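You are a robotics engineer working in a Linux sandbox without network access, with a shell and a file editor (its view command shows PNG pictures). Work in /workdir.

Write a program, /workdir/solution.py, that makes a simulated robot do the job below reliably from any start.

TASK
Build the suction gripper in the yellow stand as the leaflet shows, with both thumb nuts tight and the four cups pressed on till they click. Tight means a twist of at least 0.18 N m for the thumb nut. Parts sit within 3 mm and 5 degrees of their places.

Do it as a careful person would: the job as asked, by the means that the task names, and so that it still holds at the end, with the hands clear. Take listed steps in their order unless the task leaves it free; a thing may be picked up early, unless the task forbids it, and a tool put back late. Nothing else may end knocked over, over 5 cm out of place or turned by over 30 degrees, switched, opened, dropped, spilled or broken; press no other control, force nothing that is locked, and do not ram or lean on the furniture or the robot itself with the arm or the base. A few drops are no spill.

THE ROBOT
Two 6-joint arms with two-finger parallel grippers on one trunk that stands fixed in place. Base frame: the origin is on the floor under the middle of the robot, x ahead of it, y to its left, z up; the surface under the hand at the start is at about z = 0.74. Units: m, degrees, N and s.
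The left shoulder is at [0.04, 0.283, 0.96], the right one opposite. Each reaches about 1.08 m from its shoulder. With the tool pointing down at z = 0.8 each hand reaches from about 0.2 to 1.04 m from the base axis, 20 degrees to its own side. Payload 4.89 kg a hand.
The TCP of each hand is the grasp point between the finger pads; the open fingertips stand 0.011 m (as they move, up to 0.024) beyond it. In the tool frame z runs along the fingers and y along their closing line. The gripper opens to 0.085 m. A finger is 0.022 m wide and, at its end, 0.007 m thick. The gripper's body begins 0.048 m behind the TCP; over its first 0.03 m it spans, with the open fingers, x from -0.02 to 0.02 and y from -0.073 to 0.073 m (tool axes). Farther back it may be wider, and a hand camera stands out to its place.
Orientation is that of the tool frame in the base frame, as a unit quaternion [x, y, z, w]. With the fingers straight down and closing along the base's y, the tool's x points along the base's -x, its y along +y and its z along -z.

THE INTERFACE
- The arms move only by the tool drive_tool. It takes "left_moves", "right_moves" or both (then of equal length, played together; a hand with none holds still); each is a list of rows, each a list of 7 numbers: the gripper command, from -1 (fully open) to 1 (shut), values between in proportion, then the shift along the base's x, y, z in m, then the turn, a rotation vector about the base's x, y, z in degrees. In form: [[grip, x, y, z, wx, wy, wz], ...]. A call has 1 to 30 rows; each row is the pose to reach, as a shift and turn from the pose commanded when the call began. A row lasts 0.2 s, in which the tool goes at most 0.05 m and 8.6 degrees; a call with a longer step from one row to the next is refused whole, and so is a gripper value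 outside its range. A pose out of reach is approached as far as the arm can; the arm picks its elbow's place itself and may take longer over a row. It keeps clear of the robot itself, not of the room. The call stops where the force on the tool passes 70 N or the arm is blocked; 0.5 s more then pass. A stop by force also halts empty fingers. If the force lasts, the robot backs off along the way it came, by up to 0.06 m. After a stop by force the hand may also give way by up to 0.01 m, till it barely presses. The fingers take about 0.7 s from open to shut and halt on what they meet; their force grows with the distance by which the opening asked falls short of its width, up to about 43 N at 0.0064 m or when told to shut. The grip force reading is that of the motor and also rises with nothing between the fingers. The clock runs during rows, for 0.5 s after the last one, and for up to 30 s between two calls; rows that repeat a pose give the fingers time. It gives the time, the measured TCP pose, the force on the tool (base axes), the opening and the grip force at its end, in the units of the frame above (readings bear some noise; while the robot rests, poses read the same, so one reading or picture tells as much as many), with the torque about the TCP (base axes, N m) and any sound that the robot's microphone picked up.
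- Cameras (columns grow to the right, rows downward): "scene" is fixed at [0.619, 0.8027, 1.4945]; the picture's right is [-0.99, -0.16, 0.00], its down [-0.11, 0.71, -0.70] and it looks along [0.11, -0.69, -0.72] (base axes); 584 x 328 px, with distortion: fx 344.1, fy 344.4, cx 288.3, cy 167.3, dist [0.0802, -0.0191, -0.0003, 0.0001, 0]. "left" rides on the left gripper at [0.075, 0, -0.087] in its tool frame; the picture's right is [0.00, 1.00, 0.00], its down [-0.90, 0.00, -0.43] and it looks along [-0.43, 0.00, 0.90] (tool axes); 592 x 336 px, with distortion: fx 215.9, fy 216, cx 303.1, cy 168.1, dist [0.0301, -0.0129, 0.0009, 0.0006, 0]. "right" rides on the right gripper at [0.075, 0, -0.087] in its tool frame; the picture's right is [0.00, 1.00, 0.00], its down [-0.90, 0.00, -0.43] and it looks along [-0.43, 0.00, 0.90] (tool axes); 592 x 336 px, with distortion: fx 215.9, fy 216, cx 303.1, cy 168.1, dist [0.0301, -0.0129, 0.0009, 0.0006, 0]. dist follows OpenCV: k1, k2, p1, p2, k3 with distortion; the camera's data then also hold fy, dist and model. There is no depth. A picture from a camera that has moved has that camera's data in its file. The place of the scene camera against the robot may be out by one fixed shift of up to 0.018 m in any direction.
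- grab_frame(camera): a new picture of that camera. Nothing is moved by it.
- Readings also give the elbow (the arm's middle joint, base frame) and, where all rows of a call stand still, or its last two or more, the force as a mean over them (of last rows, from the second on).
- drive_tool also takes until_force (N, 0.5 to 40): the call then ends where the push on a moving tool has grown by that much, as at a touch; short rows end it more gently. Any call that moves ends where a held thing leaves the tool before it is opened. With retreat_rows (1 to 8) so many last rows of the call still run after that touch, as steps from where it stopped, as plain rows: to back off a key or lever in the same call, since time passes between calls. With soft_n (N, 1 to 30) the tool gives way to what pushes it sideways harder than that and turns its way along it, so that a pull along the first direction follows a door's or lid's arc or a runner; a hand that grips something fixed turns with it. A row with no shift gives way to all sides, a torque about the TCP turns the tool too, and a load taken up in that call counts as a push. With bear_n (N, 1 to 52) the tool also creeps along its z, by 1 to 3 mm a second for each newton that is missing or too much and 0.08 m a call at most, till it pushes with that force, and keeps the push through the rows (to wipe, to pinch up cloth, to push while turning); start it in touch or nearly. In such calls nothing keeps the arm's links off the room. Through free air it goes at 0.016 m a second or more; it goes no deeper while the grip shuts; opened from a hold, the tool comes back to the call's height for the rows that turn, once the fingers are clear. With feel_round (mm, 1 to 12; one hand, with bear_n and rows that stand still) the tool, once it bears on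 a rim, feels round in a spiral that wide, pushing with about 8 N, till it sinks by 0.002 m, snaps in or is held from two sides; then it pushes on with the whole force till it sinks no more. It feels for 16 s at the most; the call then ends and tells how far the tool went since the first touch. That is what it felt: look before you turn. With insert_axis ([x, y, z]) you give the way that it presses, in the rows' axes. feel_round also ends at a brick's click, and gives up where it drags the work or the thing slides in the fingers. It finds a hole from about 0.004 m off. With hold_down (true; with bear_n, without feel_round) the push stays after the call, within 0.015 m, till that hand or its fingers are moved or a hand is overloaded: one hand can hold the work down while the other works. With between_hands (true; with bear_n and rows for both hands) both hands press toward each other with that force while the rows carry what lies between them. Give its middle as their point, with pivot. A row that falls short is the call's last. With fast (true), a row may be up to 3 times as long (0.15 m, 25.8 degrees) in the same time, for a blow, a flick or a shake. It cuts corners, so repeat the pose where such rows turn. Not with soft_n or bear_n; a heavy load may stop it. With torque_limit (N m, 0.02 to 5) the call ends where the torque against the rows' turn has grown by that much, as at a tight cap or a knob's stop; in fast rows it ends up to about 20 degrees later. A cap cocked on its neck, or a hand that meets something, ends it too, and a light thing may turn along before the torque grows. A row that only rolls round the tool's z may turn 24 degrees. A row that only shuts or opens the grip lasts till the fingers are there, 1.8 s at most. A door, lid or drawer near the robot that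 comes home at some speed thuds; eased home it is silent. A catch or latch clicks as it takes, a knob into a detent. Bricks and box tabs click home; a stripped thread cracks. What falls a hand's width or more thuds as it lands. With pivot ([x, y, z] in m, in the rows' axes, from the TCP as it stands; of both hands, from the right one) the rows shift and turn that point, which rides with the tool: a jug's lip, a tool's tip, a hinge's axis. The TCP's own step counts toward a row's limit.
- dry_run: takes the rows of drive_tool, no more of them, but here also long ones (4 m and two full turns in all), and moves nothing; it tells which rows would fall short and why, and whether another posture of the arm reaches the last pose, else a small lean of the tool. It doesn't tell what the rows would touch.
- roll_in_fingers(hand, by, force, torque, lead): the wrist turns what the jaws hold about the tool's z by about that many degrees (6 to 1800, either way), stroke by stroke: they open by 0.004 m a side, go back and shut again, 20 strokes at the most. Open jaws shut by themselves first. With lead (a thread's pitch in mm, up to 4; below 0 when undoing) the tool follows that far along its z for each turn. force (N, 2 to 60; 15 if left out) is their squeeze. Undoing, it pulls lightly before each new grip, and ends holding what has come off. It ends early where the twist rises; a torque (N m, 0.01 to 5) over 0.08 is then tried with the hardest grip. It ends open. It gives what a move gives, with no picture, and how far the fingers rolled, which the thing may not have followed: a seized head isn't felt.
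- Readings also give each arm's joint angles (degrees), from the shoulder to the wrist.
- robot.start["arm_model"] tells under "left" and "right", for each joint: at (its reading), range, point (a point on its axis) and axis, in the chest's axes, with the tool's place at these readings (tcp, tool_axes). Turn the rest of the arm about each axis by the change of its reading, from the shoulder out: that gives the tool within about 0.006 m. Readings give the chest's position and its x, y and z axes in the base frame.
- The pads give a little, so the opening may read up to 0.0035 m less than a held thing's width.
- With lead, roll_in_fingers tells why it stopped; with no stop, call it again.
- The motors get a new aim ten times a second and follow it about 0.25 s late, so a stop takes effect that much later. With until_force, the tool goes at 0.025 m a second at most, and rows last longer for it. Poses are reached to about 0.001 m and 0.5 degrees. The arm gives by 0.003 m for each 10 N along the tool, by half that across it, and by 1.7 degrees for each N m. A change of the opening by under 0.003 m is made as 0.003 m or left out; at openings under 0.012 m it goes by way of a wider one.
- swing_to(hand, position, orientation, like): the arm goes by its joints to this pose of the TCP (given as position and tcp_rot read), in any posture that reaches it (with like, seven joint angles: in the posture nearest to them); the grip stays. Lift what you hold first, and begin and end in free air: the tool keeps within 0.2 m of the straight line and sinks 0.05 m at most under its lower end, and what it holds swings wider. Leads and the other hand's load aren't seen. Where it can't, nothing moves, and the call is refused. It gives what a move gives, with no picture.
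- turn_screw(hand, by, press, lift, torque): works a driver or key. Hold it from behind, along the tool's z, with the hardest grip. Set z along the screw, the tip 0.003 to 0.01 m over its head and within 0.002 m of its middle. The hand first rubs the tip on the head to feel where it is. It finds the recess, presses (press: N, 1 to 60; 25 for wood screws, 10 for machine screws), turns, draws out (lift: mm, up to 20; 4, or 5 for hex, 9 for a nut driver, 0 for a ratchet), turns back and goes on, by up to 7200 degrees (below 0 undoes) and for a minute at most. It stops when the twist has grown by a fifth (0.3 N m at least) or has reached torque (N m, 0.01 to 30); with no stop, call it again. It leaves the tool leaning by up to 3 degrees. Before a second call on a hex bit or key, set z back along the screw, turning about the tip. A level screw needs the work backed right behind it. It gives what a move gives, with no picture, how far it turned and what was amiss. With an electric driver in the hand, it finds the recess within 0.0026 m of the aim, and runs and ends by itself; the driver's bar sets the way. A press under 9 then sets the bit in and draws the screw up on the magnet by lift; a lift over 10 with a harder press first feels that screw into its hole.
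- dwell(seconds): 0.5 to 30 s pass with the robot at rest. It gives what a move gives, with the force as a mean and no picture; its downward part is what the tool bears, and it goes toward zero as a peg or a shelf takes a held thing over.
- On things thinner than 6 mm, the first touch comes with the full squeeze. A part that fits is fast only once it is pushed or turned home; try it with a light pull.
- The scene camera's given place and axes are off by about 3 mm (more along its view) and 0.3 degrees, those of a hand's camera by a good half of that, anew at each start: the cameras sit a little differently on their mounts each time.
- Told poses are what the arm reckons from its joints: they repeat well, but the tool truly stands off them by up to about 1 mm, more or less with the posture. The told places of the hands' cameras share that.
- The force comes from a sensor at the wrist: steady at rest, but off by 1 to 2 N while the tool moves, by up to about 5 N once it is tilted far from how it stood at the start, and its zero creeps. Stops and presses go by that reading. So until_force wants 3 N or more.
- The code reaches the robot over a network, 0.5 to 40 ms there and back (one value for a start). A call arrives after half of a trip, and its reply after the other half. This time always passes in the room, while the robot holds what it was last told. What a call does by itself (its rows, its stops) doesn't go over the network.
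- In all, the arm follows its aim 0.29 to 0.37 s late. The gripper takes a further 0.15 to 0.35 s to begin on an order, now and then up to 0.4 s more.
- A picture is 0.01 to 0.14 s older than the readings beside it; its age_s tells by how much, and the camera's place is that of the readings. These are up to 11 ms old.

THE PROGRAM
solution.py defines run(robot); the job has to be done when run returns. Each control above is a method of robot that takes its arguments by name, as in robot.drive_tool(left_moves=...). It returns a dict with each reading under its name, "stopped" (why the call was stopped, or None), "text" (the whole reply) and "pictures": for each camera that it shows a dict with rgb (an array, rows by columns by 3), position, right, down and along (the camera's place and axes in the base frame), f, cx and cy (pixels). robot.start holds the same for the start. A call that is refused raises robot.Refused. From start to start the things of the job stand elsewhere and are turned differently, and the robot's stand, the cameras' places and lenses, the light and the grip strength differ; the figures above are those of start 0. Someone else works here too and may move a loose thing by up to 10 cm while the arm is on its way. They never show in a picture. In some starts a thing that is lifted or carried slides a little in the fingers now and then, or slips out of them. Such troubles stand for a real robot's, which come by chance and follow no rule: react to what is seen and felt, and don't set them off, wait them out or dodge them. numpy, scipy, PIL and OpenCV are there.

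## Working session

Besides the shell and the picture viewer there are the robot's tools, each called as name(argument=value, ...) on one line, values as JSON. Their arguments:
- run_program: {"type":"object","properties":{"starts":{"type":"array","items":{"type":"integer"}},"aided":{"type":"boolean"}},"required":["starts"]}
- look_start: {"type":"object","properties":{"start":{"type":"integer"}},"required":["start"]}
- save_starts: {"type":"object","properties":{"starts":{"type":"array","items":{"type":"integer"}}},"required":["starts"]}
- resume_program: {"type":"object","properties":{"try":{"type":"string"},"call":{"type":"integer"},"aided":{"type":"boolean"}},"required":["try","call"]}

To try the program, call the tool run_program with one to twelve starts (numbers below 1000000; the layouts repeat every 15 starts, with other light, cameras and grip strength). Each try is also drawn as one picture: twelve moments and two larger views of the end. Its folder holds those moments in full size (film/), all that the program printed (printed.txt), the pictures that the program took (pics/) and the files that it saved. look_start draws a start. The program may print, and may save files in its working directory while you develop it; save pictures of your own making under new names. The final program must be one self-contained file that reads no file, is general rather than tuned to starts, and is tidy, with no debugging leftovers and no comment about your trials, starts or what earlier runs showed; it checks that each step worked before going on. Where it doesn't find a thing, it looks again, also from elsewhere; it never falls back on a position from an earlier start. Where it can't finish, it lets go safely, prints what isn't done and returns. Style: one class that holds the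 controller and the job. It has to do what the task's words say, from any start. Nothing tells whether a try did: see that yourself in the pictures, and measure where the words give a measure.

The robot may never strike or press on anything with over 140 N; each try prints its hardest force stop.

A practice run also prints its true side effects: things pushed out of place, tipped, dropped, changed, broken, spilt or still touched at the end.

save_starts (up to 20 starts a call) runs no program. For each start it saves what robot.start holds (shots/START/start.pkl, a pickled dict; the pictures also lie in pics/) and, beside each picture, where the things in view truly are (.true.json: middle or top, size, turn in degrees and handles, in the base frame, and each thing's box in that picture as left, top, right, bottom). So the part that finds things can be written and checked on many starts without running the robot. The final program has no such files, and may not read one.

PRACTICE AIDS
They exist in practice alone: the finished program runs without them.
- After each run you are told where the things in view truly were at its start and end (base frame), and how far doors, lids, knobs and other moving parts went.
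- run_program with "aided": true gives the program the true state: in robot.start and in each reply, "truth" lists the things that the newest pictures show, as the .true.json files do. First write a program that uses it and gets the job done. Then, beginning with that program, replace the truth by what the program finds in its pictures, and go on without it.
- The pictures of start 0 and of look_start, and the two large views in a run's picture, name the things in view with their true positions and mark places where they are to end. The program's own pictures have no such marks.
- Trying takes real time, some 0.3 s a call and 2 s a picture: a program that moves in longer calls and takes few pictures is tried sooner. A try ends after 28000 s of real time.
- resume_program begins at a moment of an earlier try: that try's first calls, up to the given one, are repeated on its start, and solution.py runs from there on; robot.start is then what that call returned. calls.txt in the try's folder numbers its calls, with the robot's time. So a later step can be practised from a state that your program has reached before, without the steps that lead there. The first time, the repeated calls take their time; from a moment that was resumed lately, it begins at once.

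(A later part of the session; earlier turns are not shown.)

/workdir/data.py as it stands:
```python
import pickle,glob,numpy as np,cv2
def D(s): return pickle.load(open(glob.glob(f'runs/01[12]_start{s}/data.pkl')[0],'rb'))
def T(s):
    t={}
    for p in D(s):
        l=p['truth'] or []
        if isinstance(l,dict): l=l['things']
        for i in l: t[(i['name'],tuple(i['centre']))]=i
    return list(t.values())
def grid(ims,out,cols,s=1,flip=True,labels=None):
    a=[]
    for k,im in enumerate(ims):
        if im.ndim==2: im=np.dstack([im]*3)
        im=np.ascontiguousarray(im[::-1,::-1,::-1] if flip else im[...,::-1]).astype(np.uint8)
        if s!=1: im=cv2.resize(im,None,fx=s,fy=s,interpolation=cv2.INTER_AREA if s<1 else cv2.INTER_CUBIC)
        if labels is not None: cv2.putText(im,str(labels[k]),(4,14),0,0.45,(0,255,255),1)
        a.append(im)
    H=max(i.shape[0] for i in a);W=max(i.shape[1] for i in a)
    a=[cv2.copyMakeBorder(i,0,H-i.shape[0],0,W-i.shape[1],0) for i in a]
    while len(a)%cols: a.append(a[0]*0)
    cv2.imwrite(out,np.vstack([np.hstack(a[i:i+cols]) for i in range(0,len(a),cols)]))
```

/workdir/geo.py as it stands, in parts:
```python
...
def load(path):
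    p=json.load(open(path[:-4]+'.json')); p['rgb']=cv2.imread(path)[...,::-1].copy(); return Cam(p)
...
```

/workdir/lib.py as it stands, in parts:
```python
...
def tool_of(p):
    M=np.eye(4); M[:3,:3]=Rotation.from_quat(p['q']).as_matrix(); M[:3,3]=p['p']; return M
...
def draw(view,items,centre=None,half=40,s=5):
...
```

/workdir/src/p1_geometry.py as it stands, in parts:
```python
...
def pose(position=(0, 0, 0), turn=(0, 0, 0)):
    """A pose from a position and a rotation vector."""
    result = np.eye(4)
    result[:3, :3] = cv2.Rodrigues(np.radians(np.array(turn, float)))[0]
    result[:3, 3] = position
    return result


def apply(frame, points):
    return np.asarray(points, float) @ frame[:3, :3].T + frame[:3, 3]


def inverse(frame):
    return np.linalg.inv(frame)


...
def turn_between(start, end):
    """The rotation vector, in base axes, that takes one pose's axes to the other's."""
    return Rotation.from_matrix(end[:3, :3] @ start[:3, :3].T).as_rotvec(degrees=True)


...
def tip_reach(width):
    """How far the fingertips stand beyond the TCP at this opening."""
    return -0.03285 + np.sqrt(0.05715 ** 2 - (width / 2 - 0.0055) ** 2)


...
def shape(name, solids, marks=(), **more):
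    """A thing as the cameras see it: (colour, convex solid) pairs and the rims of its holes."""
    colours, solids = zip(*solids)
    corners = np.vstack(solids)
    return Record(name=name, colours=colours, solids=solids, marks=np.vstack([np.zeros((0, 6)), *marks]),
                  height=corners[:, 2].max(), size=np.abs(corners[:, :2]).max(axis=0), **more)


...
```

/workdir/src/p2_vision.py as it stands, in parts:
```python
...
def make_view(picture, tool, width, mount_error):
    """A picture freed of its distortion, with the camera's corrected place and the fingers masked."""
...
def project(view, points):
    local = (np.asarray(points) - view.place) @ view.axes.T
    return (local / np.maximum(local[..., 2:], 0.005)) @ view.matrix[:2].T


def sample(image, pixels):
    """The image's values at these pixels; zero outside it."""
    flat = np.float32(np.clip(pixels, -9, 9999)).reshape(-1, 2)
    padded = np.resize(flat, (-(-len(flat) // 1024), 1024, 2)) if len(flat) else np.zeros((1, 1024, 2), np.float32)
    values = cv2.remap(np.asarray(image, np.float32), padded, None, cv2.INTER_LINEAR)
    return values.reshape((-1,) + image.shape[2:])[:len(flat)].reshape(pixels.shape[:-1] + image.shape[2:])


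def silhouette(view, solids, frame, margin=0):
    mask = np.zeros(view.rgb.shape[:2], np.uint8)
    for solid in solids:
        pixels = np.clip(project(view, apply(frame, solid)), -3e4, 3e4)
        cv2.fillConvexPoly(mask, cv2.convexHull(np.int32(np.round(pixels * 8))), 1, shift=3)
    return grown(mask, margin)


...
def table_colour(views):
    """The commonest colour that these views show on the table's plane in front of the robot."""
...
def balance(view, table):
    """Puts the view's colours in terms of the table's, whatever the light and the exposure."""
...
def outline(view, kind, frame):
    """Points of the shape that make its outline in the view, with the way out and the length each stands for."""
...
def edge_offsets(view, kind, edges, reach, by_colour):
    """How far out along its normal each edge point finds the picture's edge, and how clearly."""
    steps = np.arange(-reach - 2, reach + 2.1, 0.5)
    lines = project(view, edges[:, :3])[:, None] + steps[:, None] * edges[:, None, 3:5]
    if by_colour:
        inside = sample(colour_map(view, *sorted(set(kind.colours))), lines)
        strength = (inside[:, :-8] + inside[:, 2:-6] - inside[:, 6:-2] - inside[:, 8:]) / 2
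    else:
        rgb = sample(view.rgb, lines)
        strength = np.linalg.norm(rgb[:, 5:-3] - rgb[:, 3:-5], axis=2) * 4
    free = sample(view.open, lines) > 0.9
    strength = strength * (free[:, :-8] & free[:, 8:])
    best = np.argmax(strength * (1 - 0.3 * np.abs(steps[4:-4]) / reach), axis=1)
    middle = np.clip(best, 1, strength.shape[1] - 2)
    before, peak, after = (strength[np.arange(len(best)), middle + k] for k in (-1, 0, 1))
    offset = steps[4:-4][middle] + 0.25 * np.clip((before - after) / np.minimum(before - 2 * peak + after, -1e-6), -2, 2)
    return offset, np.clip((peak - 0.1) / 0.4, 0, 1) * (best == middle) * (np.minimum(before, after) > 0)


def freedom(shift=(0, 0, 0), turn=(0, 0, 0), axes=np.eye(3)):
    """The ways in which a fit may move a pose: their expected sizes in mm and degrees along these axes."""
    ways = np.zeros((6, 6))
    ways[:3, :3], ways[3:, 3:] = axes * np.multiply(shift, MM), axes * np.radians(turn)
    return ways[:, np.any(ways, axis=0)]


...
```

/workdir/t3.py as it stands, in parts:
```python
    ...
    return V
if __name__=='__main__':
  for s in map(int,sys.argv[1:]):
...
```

```bash
cd /workdir; cat > t5.py <<'EOF'
from lib import *
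from scipy.optimize import least_squares
Y={0:.11,2:.01,4:.06,5:.01,9:.01,10:.21,11:.01,13:.11}
def corrected(v0,m):
    v=Record(**vars(v0)); Rt=v0.tool[:3,:3]
    v.place=v0.place+Rt@m[:3]*MM; v.axes=v0.axes@Rotation.from_rotvec(Rt@m[3:6],degrees=True).as_matrix().T; return v
res={}
if __name__=='__main__':
  for s,yy in Y.items():
    d=pickle.load(open(f'runs/013_start{s}/data.pkl','rb')); P=[p for p in d if p['tag'] in('spin','tilt')]
    zt=np.mean([p['p'][2]-tip_reach(p['w']) for p in d if p['tag']=='touch'][:2])
    V=[make_view(p,tool_of(p),p['w'],np.zeros(3)) for p in P]; t=table_colour(V)
    for v in V: balance(v,t)
    x=np.zeros(13)
    PL=shape('p',[('yellow',box((-125,125),(-42,42),(0,8)))]); CR=[box(e,(-32,32),(8,36)) for e in((-95,-53),(53,95))]
    def sp(x): return pose((0.85+x[6]*MM,yy+x[7]*MM,zt-0.008+x[12]*MM),(0,0,90+x[8]))
    for reach,byc in((10,True),(5,True),(2.5,False),(1.5,False)):
        obs=[]
        for v0 in V:
            v=corrected(v0,x); f=sp(x); v.open=v0.open&~silhouette(v,CR,f,1)
            e=outline(v,PL,f); o,c=edge_offsets(v,PL,e,reach,byc); k=c>0.5; e=e[k]
            loc=apply(inverse(f),e[:,:3]); obs.append((v0,loc,e[:,3:5],project(v,e[:,:3])+o[k,None]*e[:,3:5]))
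        def r(x):
            out=[]
            for v0,loc,n,uv in obs:
                l=loc*[1+x[9]/250,1+x[10]/84,1]
                out.append(((project(corrected(v0,x),apply(sp(x),l))-uv)*n).sum(1)+x[11])
            return np.r_[np.concatenate(out),x[12]*100]
        sol=least_squares(r,x,loss='soft_l1',f_scale=0.3 if not byc else 1.5); x=sol.x
    print(s,'mount',np.round(x[:3],2),np.round(x[3:6],2),'stand',np.round(x[6:9],2),'dims',np.round(x[9:11],2),'swell %.2f'%x[11],'rms %.2f'%np.median(np.abs(sol.fun)))
    res[s]=x
  pickle.dump(res,open('mounts.pkl','wb'))
EOF
python3 t5.py
```

```text
0 mount [ 0.54  0.19 -1.01] [ 0.09 -0.07  0.02] stand [-0.81 -1.94 -0.25] dims [1.88 0.74] swell -0.58 rms 0.21
2 mount [ 1.02  0.   -2.1 ] [-0.05  0.02  0.06] stand [1.1  0.8  0.09] dims [ 0.4 -0. ] swell -0.41 rms 0.15
4 mount [0.09 0.63 0.87] [-0.08 -0.15 -0.18] stand [-1.18  0.13  0.04] dims [ 0.36 -0.17] swell -0.28 rms 0.18
5 mount [-0.16 -0.96  0.53] [ 0.1  -0.05 -0.02] stand [-1.64 -0.37 -0.12] dims [-0.48 -0.62] swell -0.40 rms 0.18
9 mount [ 1.    1.01 -2.25] [ 0.12  0.03 -0.1 ] stand [ 0.6  -1.08 -0.13] dims [-0.27 -0.28] swell -0.51 rms 0.17
10 mount [-0.36  1.7  -2.42] [ 0.02 -0.03 -0.03] stand [ 0.48 -1.53 -0.16] dims [1.08 0.3 ] swell -0.51 rms 0.14
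11 mount [ 0.85  0.79 -0.52] [0.13 0.02 0.09] stand [-0.08 -1.44 -0.22] dims [1.23 0.42] swell -0.65 rms 0.17
13 mount [ 1.37 -1.27 -2.64] [-0.14 -0.12 -0.06] stand [-1.34 -0.88 -0.14] dims [1.79 0.7 ] swell -0.57 rms 0.20
```

```bash
cd /workdir; cat > t6.py <<'EOF'
from t5 import *
res=pickle.load(open('mounts.pkl','rb'))
PL=shape('p',[('yellow',box((-125,125),(-42,42),(0,8)))]); CR=[box(e,(-32,32),(8,36)) for e in((-95,-53),(53,95))]
ims=[]
for s in (0,2):
    x=res[s]; d=pickle.load(open(f'runs/013_start{s}/data.pkl','rb')); P=[p for p in d if p['tag'] in('spin','tilt')]
    V=[make_view(p,tool_of(p),p['w'],np.zeros(3)) for p in P]; t=table_colour(V)
    for i,(v,p) in enumerate(zip(V,P)):
        balance(v,t); v=corrected(v,x); f=pose((0.85,Y[s],0.74),(0,0,90)); v.open=v.open&~silhouette(v,CR,f,1)
        g=fit([v],PL,f,freedom((5,5,5),(2,2,2)))
        print(s,i,np.round(p['joints'],1),np.round((g-f)[:3,3]*1000,2),np.round(turn_between(f,g),2))
        if s==0 and i in(3,4,5,7): ims.append(draw(v,[(PL,g)],s=1.6))
grid(ims,'pics/a.png',2)
EOF
python3 t6.py
```

```text
0 0 [ 12.6  51.9   0.   49.9 101.8  90.   12.6] [-0.76 -2.    1.28] [0.09 1.2  0.06]
0 1 [ 12.6  52.1   0.   49.6 101.7  90.   72.6] [-1.05 -2.96  0.07] [ 0.65 -0.29 -0.12]
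0 2 [ 12.6  52.1   0.   49.5 101.5  90.  132.8] [-0.67 -2.65 -0.06] [ 0.46 -0.07 -0.28]
0 3 [ 12.6  55.1   0.   53.8 108.7  90.  132.8] [-0.79 -2.8   0.21] [ 0.18  0.01 -0.27]
0 4 [ 12.6  55.    0.   53.8 108.9  90.   72.8] [-1.1  -2.81  0.26] [ 0.31  0.5  -0.18]
0 5 [ 12.6  55.    0.   53.9 109.   90.   12.7] [-1.08 -1.32  1.32] [-0.29  0.77 -0.39]
0 6 [ 12.6  55.    0.   53.8 108.8  89.9 -47.5] [-0.93 -1.15 -0.01] [-0.08  0.84 -0.29]
0 7 [  12.6   55.1    0.    53.6  108.5   89.9 -107.1] [-0.82 -1.58 -0.05] [-0.05  0.1  -0.27]
0 8 [  12.6   52.2    0.    49.3  101.3   89.9 -107.1] [-0.86 -1.3  -0.4 ] [-0.23  0.42 -0.21]
0 9 [ 12.6  52.1   0.   49.6 101.7  89.8 -47.5] [-1.02 -1.09  0.1 ] [-0.59  0.11 -0.35]
0 10 [ 14.8  45.9   0.   80.9 156.1  97.3  12.8] [-1.48 -1.8   0.15] [ 0.01  0.57 -0.34]
0 11 [  4.   50.1   0.   65.3 118.   60.  -84.9] [-0.86 -1.44 -0.33] [ 0.15  0.41 -0.37]
2 0 [19.2 60.7  0.  33.  93.7 90.  19.2] [1.15 0.68 0.28] [0.22 1.31 0.27]
2 1 [19.2 60.7  0.  32.9 93.6 90.  79.1] [ 1.15  0.43 -0.66] [0.37 0.12 0.16]
2 2 [ 19.1  60.8   0.   32.9  93.6  89.9 139.1] [ 1.02  0.44 -0.7 ] [0.43 0.11 0.07]
2 3 [ 19.1  62.7   0.   38.6 101.3  89.9 139.1] [ 0.99  0.44 -1.61] [0.05 0.06 0.13]
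2 4 [ 19.2  62.7   0.   38.7 101.3  90.   79.3] [ 1.28  0.35 -1.14] [0.18 0.53 0.06]
2 5 [ 19.1  62.6   0.   38.9 101.5  89.9  19.2] [2.07 0.68 0.15] [0.07 2.05 0.09]
2 6 [ 19.1  62.7   0.   38.7 101.3  89.9 -40.8] [ 1.38  1.34 -1.14] [-0.27  0.34  0.02]
2 7 [  19.1   62.8    0.    38.4  101.    89.9 -100.6] [ 0.97  0.94 -1.15] [-0.1  -0.43  0.11]
2 8 [  19.1   60.8    0.    32.9   93.4   89.9 -100.6] [ 0.87  1.01 -1.29] [-0.3  -0.29  0.13]
2 9 [ 19.1  60.8   0.   32.9  93.6  89.8 -41. ] [ 1.1   1.17 -1.46] [-0.15  0.49  0.08]
2 10 [ 22.2  51.3   0.   69.7 149.1 100.7  19.3] [ 1.09  0.88 -0.71] [0.02 0.74 0.13]
2 11 [ 11.2  54.8   0.   57.2 118.5  60.7 -77.1] [ 1.17  0.24 -1.39] [ 0.04 -0.   -0.05]
```

View /workdir/pics/a.png

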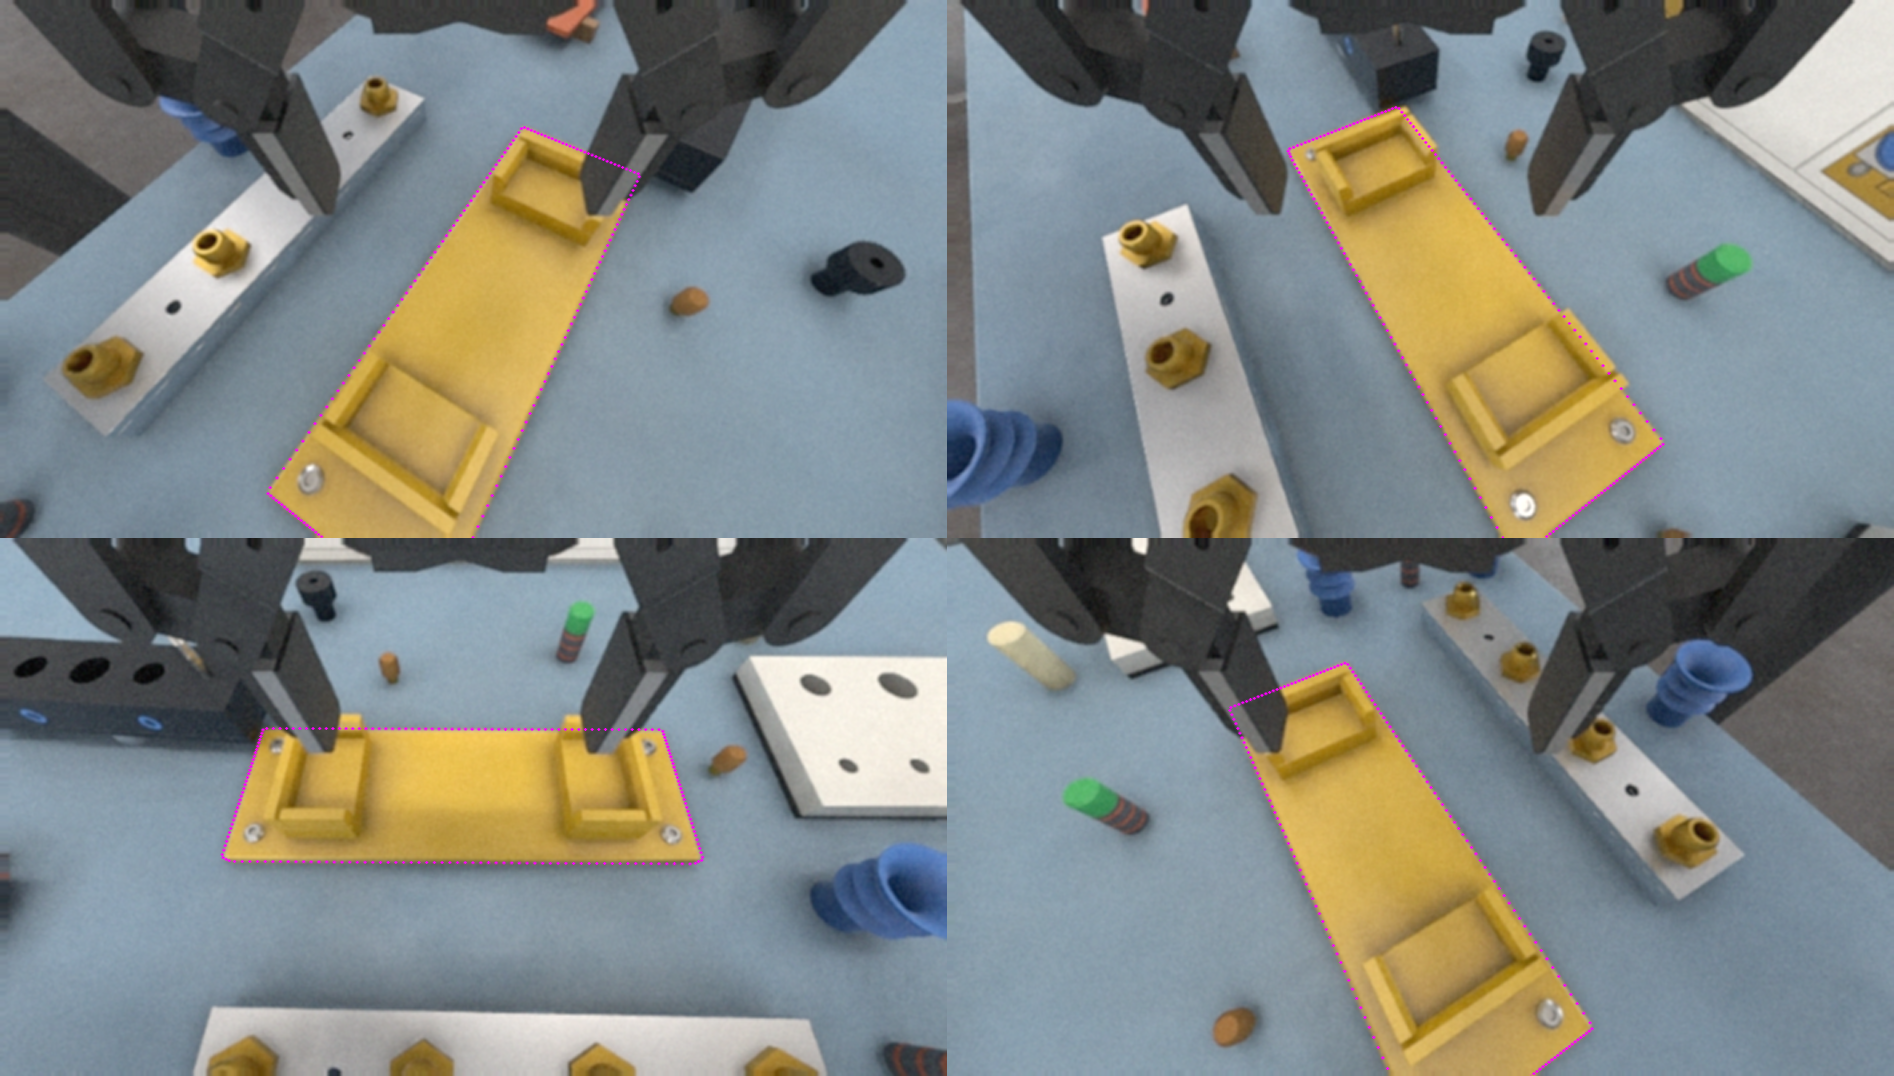

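```bash
cd /workdir; python3 - <<'EOF'
s=open('src/p2_vision.py').read()
s=s.replace("""        rgb = sample(view.rgb, lines)
        strength = np.linalg.norm(rgb[:, 5:-3] - rgb[:, 3:-5], axis=2) * 4
""","""        rgb = sample(view.rgb, lines)
        bright = rgb.mean(axis=2, keepdims=True)
        look = np.dstack([rgb / (bright + 0.15), bright * (1.2 if "dark" in kind.colours or "white" in kind.colours else 0.3)])
        strength = np.linalg.norm(look[:, 5:-3] - look[:, 3:-5], axis=2) * 4
""")
open('src/p2_vision.py','w').write(s)
EOF
python3 t5.py; python3 t6.py | head -12
```

```text
0 mount [ 1.23  0.26 -1.65] [ 0.11 -0.22  0.01] stand [-0.66 -1.94 -0.23] dims [1.45 0.45] swell 0.22 rms 0.19
2 mount [ 1.97 -0.04 -3.3 ] [-0.07 -0.13  0.1 ] stand [1.32 0.75 0.06] dims [1.67 0.79] swell 0.01 rms 0.17
4 mount [ 1.    0.68 -0.08] [-0.09 -0.29 -0.1 ] stand [-0.94  0.05 -0.08] dims [1.39 0.48] swell 0.23 rms 0.19
5 mount [ 1.57 -1.12 -1.  ] [ 0.04 -0.34  0.07] stand [-1.41 -0.37 -0.22] dims [1.2  0.12] swell 0.20 rms 0.22
9 mount [ 2.89  0.77 -4.3 ] [ 0.04 -0.25 -0.05] stand [ 0.86 -1.1  -0.18] dims [1.68 0.48] swell 0.10 rms 0.17
10 mount [ 1.04  1.7  -4.66] [ 0.   -0.21  0.01] stand [ 0.76 -1.49 -0.2 ] dims [2.01 0.81] swell 0.10 rms 0.18
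11 mount [ 2.27  0.91 -1.48] [ 0.15 -0.29  0.11] stand [ 0.08 -1.58 -0.26] dims [1.15 0.  ] swell 0.38 rms 0.14
13 mount [ 2.56 -1.34 -4.85] [-0.17 -0.25 -0.04] stand [-1.03 -0.88 -0.19] dims [2.91 1.37] swell 0.14 rms 0.22
0 0 [ 12.6  51.9   0.   49.9 101.8  90.   12.6] [-1.34 -2.2   2.5 ] [ 0.23 -0.   -0.06]
0 1 [ 12.6  52.1   0.   49.6 101.7  90.   72.6] [-1.3  -2.86  1.39] [ 0.36 -0.5  -0.22]
0 2 [ 12.6  52.1   0.   49.5 101.5  90.  132.8] [-0.35 -2.53  1.33] [-0.    0.21 -0.27]
0 3 [ 12.6  55.1   0.   53.8 108.7  90.  132.8] [-0.46 -2.79  2.62] [ 0.45 -0.15 -0.3 ]
0 4 [ 12.6  55.    0.   53.8 108.9  90.   72.8] [-1.6  -2.85  1.71] [ 0.38 -0.31 -0.18]
0 5 [ 12.6  55.    0.   53.9 109.   90.   12.7] [-1.43 -2.27  2.19] [0.39 0.14 0.01]
0 6 [ 12.6  55.    0.   53.8 108.8  89.9 -47.5] [-1.33 -1.01  1.45] [-0.25  0.05 -0.29]
0 7 [  12.6   55.1    0.    53.6  108.5   89.9 -107.1] [-0.48 -1.51  2.33] [-0.48  0.18 -0.2 ]
0 8 [  12.6   52.2    0.    49.3  101.3   89.9 -107.1] [-0.46 -1.59  1.93] [ 0.16 -0.31 -0.23]
0 9 [ 12.6  52.1   0.   49.6 101.7  89.8 -47.5] [-1.36 -1.18  1.87] [-0.39 -0.46 -0.31]
0 10 [ 14.8  45.9   0.   80.9 156.1  97.3  12.8] [-1.83 -1.86  0.88] [ 0.01  0.44 -0.21]
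0 11 [  4.   50.1   0.   65.3 118.   60.  -84.9] [-0.99  0.19  1.32] [ 0.02 -0.11 -0.35]
```

```bash
cd /workdir; cat > t7.py <<'EOF'
from t5 import *
res=pickle.load(open('mounts.pkl','rb')); OBS={}
PL=shape('p',[('yellow',box((-125,125),(-42,42),(0,8)))]); CR=[box(e,(-32,32),(8,36)) for e in((-95,-53),(53,95))]
for s,yy in Y.items():
    d=pickle.load(open(f'runs/013_start{s}/data.pkl','rb')); P=[p for p in d if p['tag'] in('spin','tilt')]
    zt=np.mean([p['p'][2]-tip_reach(p['w']) for p in d if p['tag']=='touch'][:2])
    V=[make_view(p,tool_of(p),p['w'],np.zeros(3)) for p in P]; t=table_colour(V); x=res[s]; obs=[]
    f=pose((0.85+x[6]*MM,yy+x[7]*MM,zt-0.008),(0,0,90+x[8]))
    for v0 in V:
        balance(v0,t); v=corrected(v0,x); v.open=v0.open&~silhouette(v,CR,f,2)
        e=outline(v,PL,f); o,c=edge_offsets(v,PL,e,2.5,False); k=c>0.5; e=e[k]
        loc=apply(inverse(f),e[:,:3]); obs.append((Record(place=v0.place,axes=v0.axes,tool=v0.tool,matrix=v0.matrix),loc,e[:,3:5],project(v,e[:,:3])+o[k,None]*e[:,3:5]))
    OBS[s]=(obs,zt,yy,x)
pickle.dump(OBS,open('obs.pkl','wb'))
EOF
cat > t8.py <<'EOF'
from t5 import *
import sys
OBS=pickle.load(open('obs.pkl','rb'))
names=['mx','my','mz','rx','ry','rz','sx','sy','syaw','L','W','swell','zbot','f','k1','cx','cy','ax','ay']
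def solve(s,free,x0=None):
    obs,zt,yy,xi=OBS[s]; x=np.zeros(len(names)); x[:9]=xi[:9]; idx=[names.index(n) for n in free]
    for k,v in (x0 or {}).items(): x[names.index(k)]=v
    def r(z):
        x[idx]=z; out=[]; sp=pose((0.85+x[6]*MM,yy+x[7]*MM,zt-0.008),(x[17],x[18],0))@pose(turn=(0,0,90+x[8]))
        for v0,loc,n,uv in obs:
            l=loc*[1+x[9]/250,1+x[10]/84,1]; l[:,2]+=(0.008-loc[:,2])/8*x[12]
            c=np.array([303.1,168.1]); q=(project(corrected(v0,x),apply(sp,l))-c); q=q*(1+x[13]/100+x[14]/100*(q**2).sum(1,keepdims=True)/216**2)+c+x[15:17]
            out.append(((q-uv)*n).sum(1)+x[11])
        return np.concatenate(out)
    sol=least_squares(r,x[idx].copy(),loss='soft_l1',f_scale=0.2); r(sol.x)
    return x,np.median(np.abs(sol.fun))
if __name__=='__main__':
  base=names[:9]+['swell']
  for extra in ([],['zbot'],['zbot','f'],['zbot','L','W'],['zbot','f','k1','cx','cy'],['zbot','ax','ay']):
    R=[solve(s,base+extra) for s in Y]; X=np.array([r[0] for r in R])
    print(extra,'rms',np.round([r[1] for r in R],2))
    for n in ['mx','mz','ry','swell']+extra: print('     ',n,np.round(X[:,names.index(n)],2))
EOF
python3 t7.py; python3 t8.py
```

```text
[] rms [0.26 0.2  0.24 0.22 0.21 0.25 0.17 0.22]
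      mx [0.76 1.59 0.57 0.98 2.02 0.53 1.58 1.92]
      mz [ 0.04 -2.03  1.22  0.33 -2.47 -2.33 -0.05 -2.23]
      ry [-0.25 -0.15 -0.3  -0.31 -0.21 -0.29 -0.24 -0.32]
      swell [ 0.19  0.17  0.25  0.01 -0.02  0.16  0.14  0.4 ]
['zbot'] rms [0.18 0.16 0.19 0.18 0.15 0.16 0.14 0.14]
      mx [-0.19  0.95 -0.24  0.2   1.37 -0.78  0.9   0.65]
      mz [-0.33 -2.39  0.85 -0.11 -2.89 -2.52 -0.35 -2.32]
      ry [-0.05 -0.01 -0.12 -0.14 -0.07 -0.04 -0.1  -0.1 ]
      swell [0.26 0.26 0.32 0.12 0.08 0.17 0.22 0.4 ]
      zbot [2.42 2.23 1.94 2.44 2.31 3.24 2.28 3.15]
['zbot', 'f'] rms [0.18 0.16 0.19 0.18 0.15 0.16 0.13 0.14]
      mx [ 0.08  1.01 -0.08  0.33  1.42 -0.46  1.2   0.46]
      mz [-1.02 -2.57  0.45 -0.49 -3.03 -3.02 -1.02 -2.03]
      ry [-0.03 -0.01 -0.11 -0.13 -0.06 -0.06 -0.09 -0.09]
      swell [0.19 0.24 0.28 0.08 0.06 0.15 0.16 0.42]
      zbot [2.38 2.23 1.93 2.42 2.31 3.07 2.2  3.24]
      f [ 0.47  0.12  0.28  0.26  0.1   0.3   0.45 -0.17]
['zbot', 'L', 'W'] rms [0.18 0.17 0.2  0.15 0.15 0.16 0.13 0.13]
      mx [-0.7   0.29 -0.81 -0.67  0.67 -1.18  0.37 -0.13]
      mz [ 1.08 -0.63  2.34  2.13 -1.27 -1.3   1.03 -0.79]
      ry [-0.08 -0.04 -0.14 -0.18 -0.07 -0.07 -0.13 -0.06]
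      swell [0.73 0.61 0.69 0.87 0.46 0.53 0.79 0.55]
      zbot [3.28 3.3  2.9  3.86 3.37 3.97 3.11 4.26]
      L [-2.59 -2.84 -2.54 -4.13 -2.72 -2.17 -2.72 -2.27]
      W [-1.46 -1.35 -1.29 -2.33 -1.37 -1.16 -1.69 -0.84]
['zbot', 'f', 'k1', 'cx', 'cy'] rms [0.17 0.16 0.18 0.18 0.15 0.15 0.13 0.13]
      mx [-0.26  0.68 -0.49 -0.05  1.14 -0.68  0.85  0.32]
      mz [-0.3  -2.01  0.93  0.49 -2.58 -2.49 -0.08 -1.09]
      ry [-0.31 -0.22 -0.48 -0.39 -0.31 -0.38 -0.22 -0.26]
      swell [ 0.08  0.12  0.14 -0.08 -0.04  0.03  0.07  0.29]
      zbot [2.71 2.41 2.38 2.69 2.64 3.28 2.44 3.44]
      f [ 0.47  0.23  0.41  0.29  0.2   0.42  0.33 -0.1 ]
      k1 [-0.98 -0.94 -1.15 -1.2  -0.91 -1.09 -0.8  -1.15]
      cx [-0.42 -0.3   0.24 -0.5   0.09  0.09 -0.38 -0.2 ]
      cy [1.13 0.94 1.7  1.03 1.07 1.32 0.44 0.46]
['zbot', 'ax', 'ay'] rms [0.18 0.16 0.19 0.17 0.15 0.16 0.13 0.14]
      mx [-0.18  0.94 -0.25  0.15  1.36 -0.71  0.89  0.66]
      mz [-0.35 -2.4   0.81 -0.13 -2.93 -2.58 -0.41 -2.34]
      ry [-0.05 -0.01 -0.11 -0.13 -0.06 -0.05 -0.09 -0.1 ]
      swell [0.27 0.27 0.33 0.13 0.1  0.2  0.24 0.42]
      zbot [2.29 2.04 1.75 2.08 2.02 2.8  1.84 2.98]
      ax [ 0.11  0.02  0.1   0.14 -0.1   0.03 -0.08  0.03]
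      ay [0.18 0.21 0.22 0.32 0.33 0.37 0.44 0.15]
```

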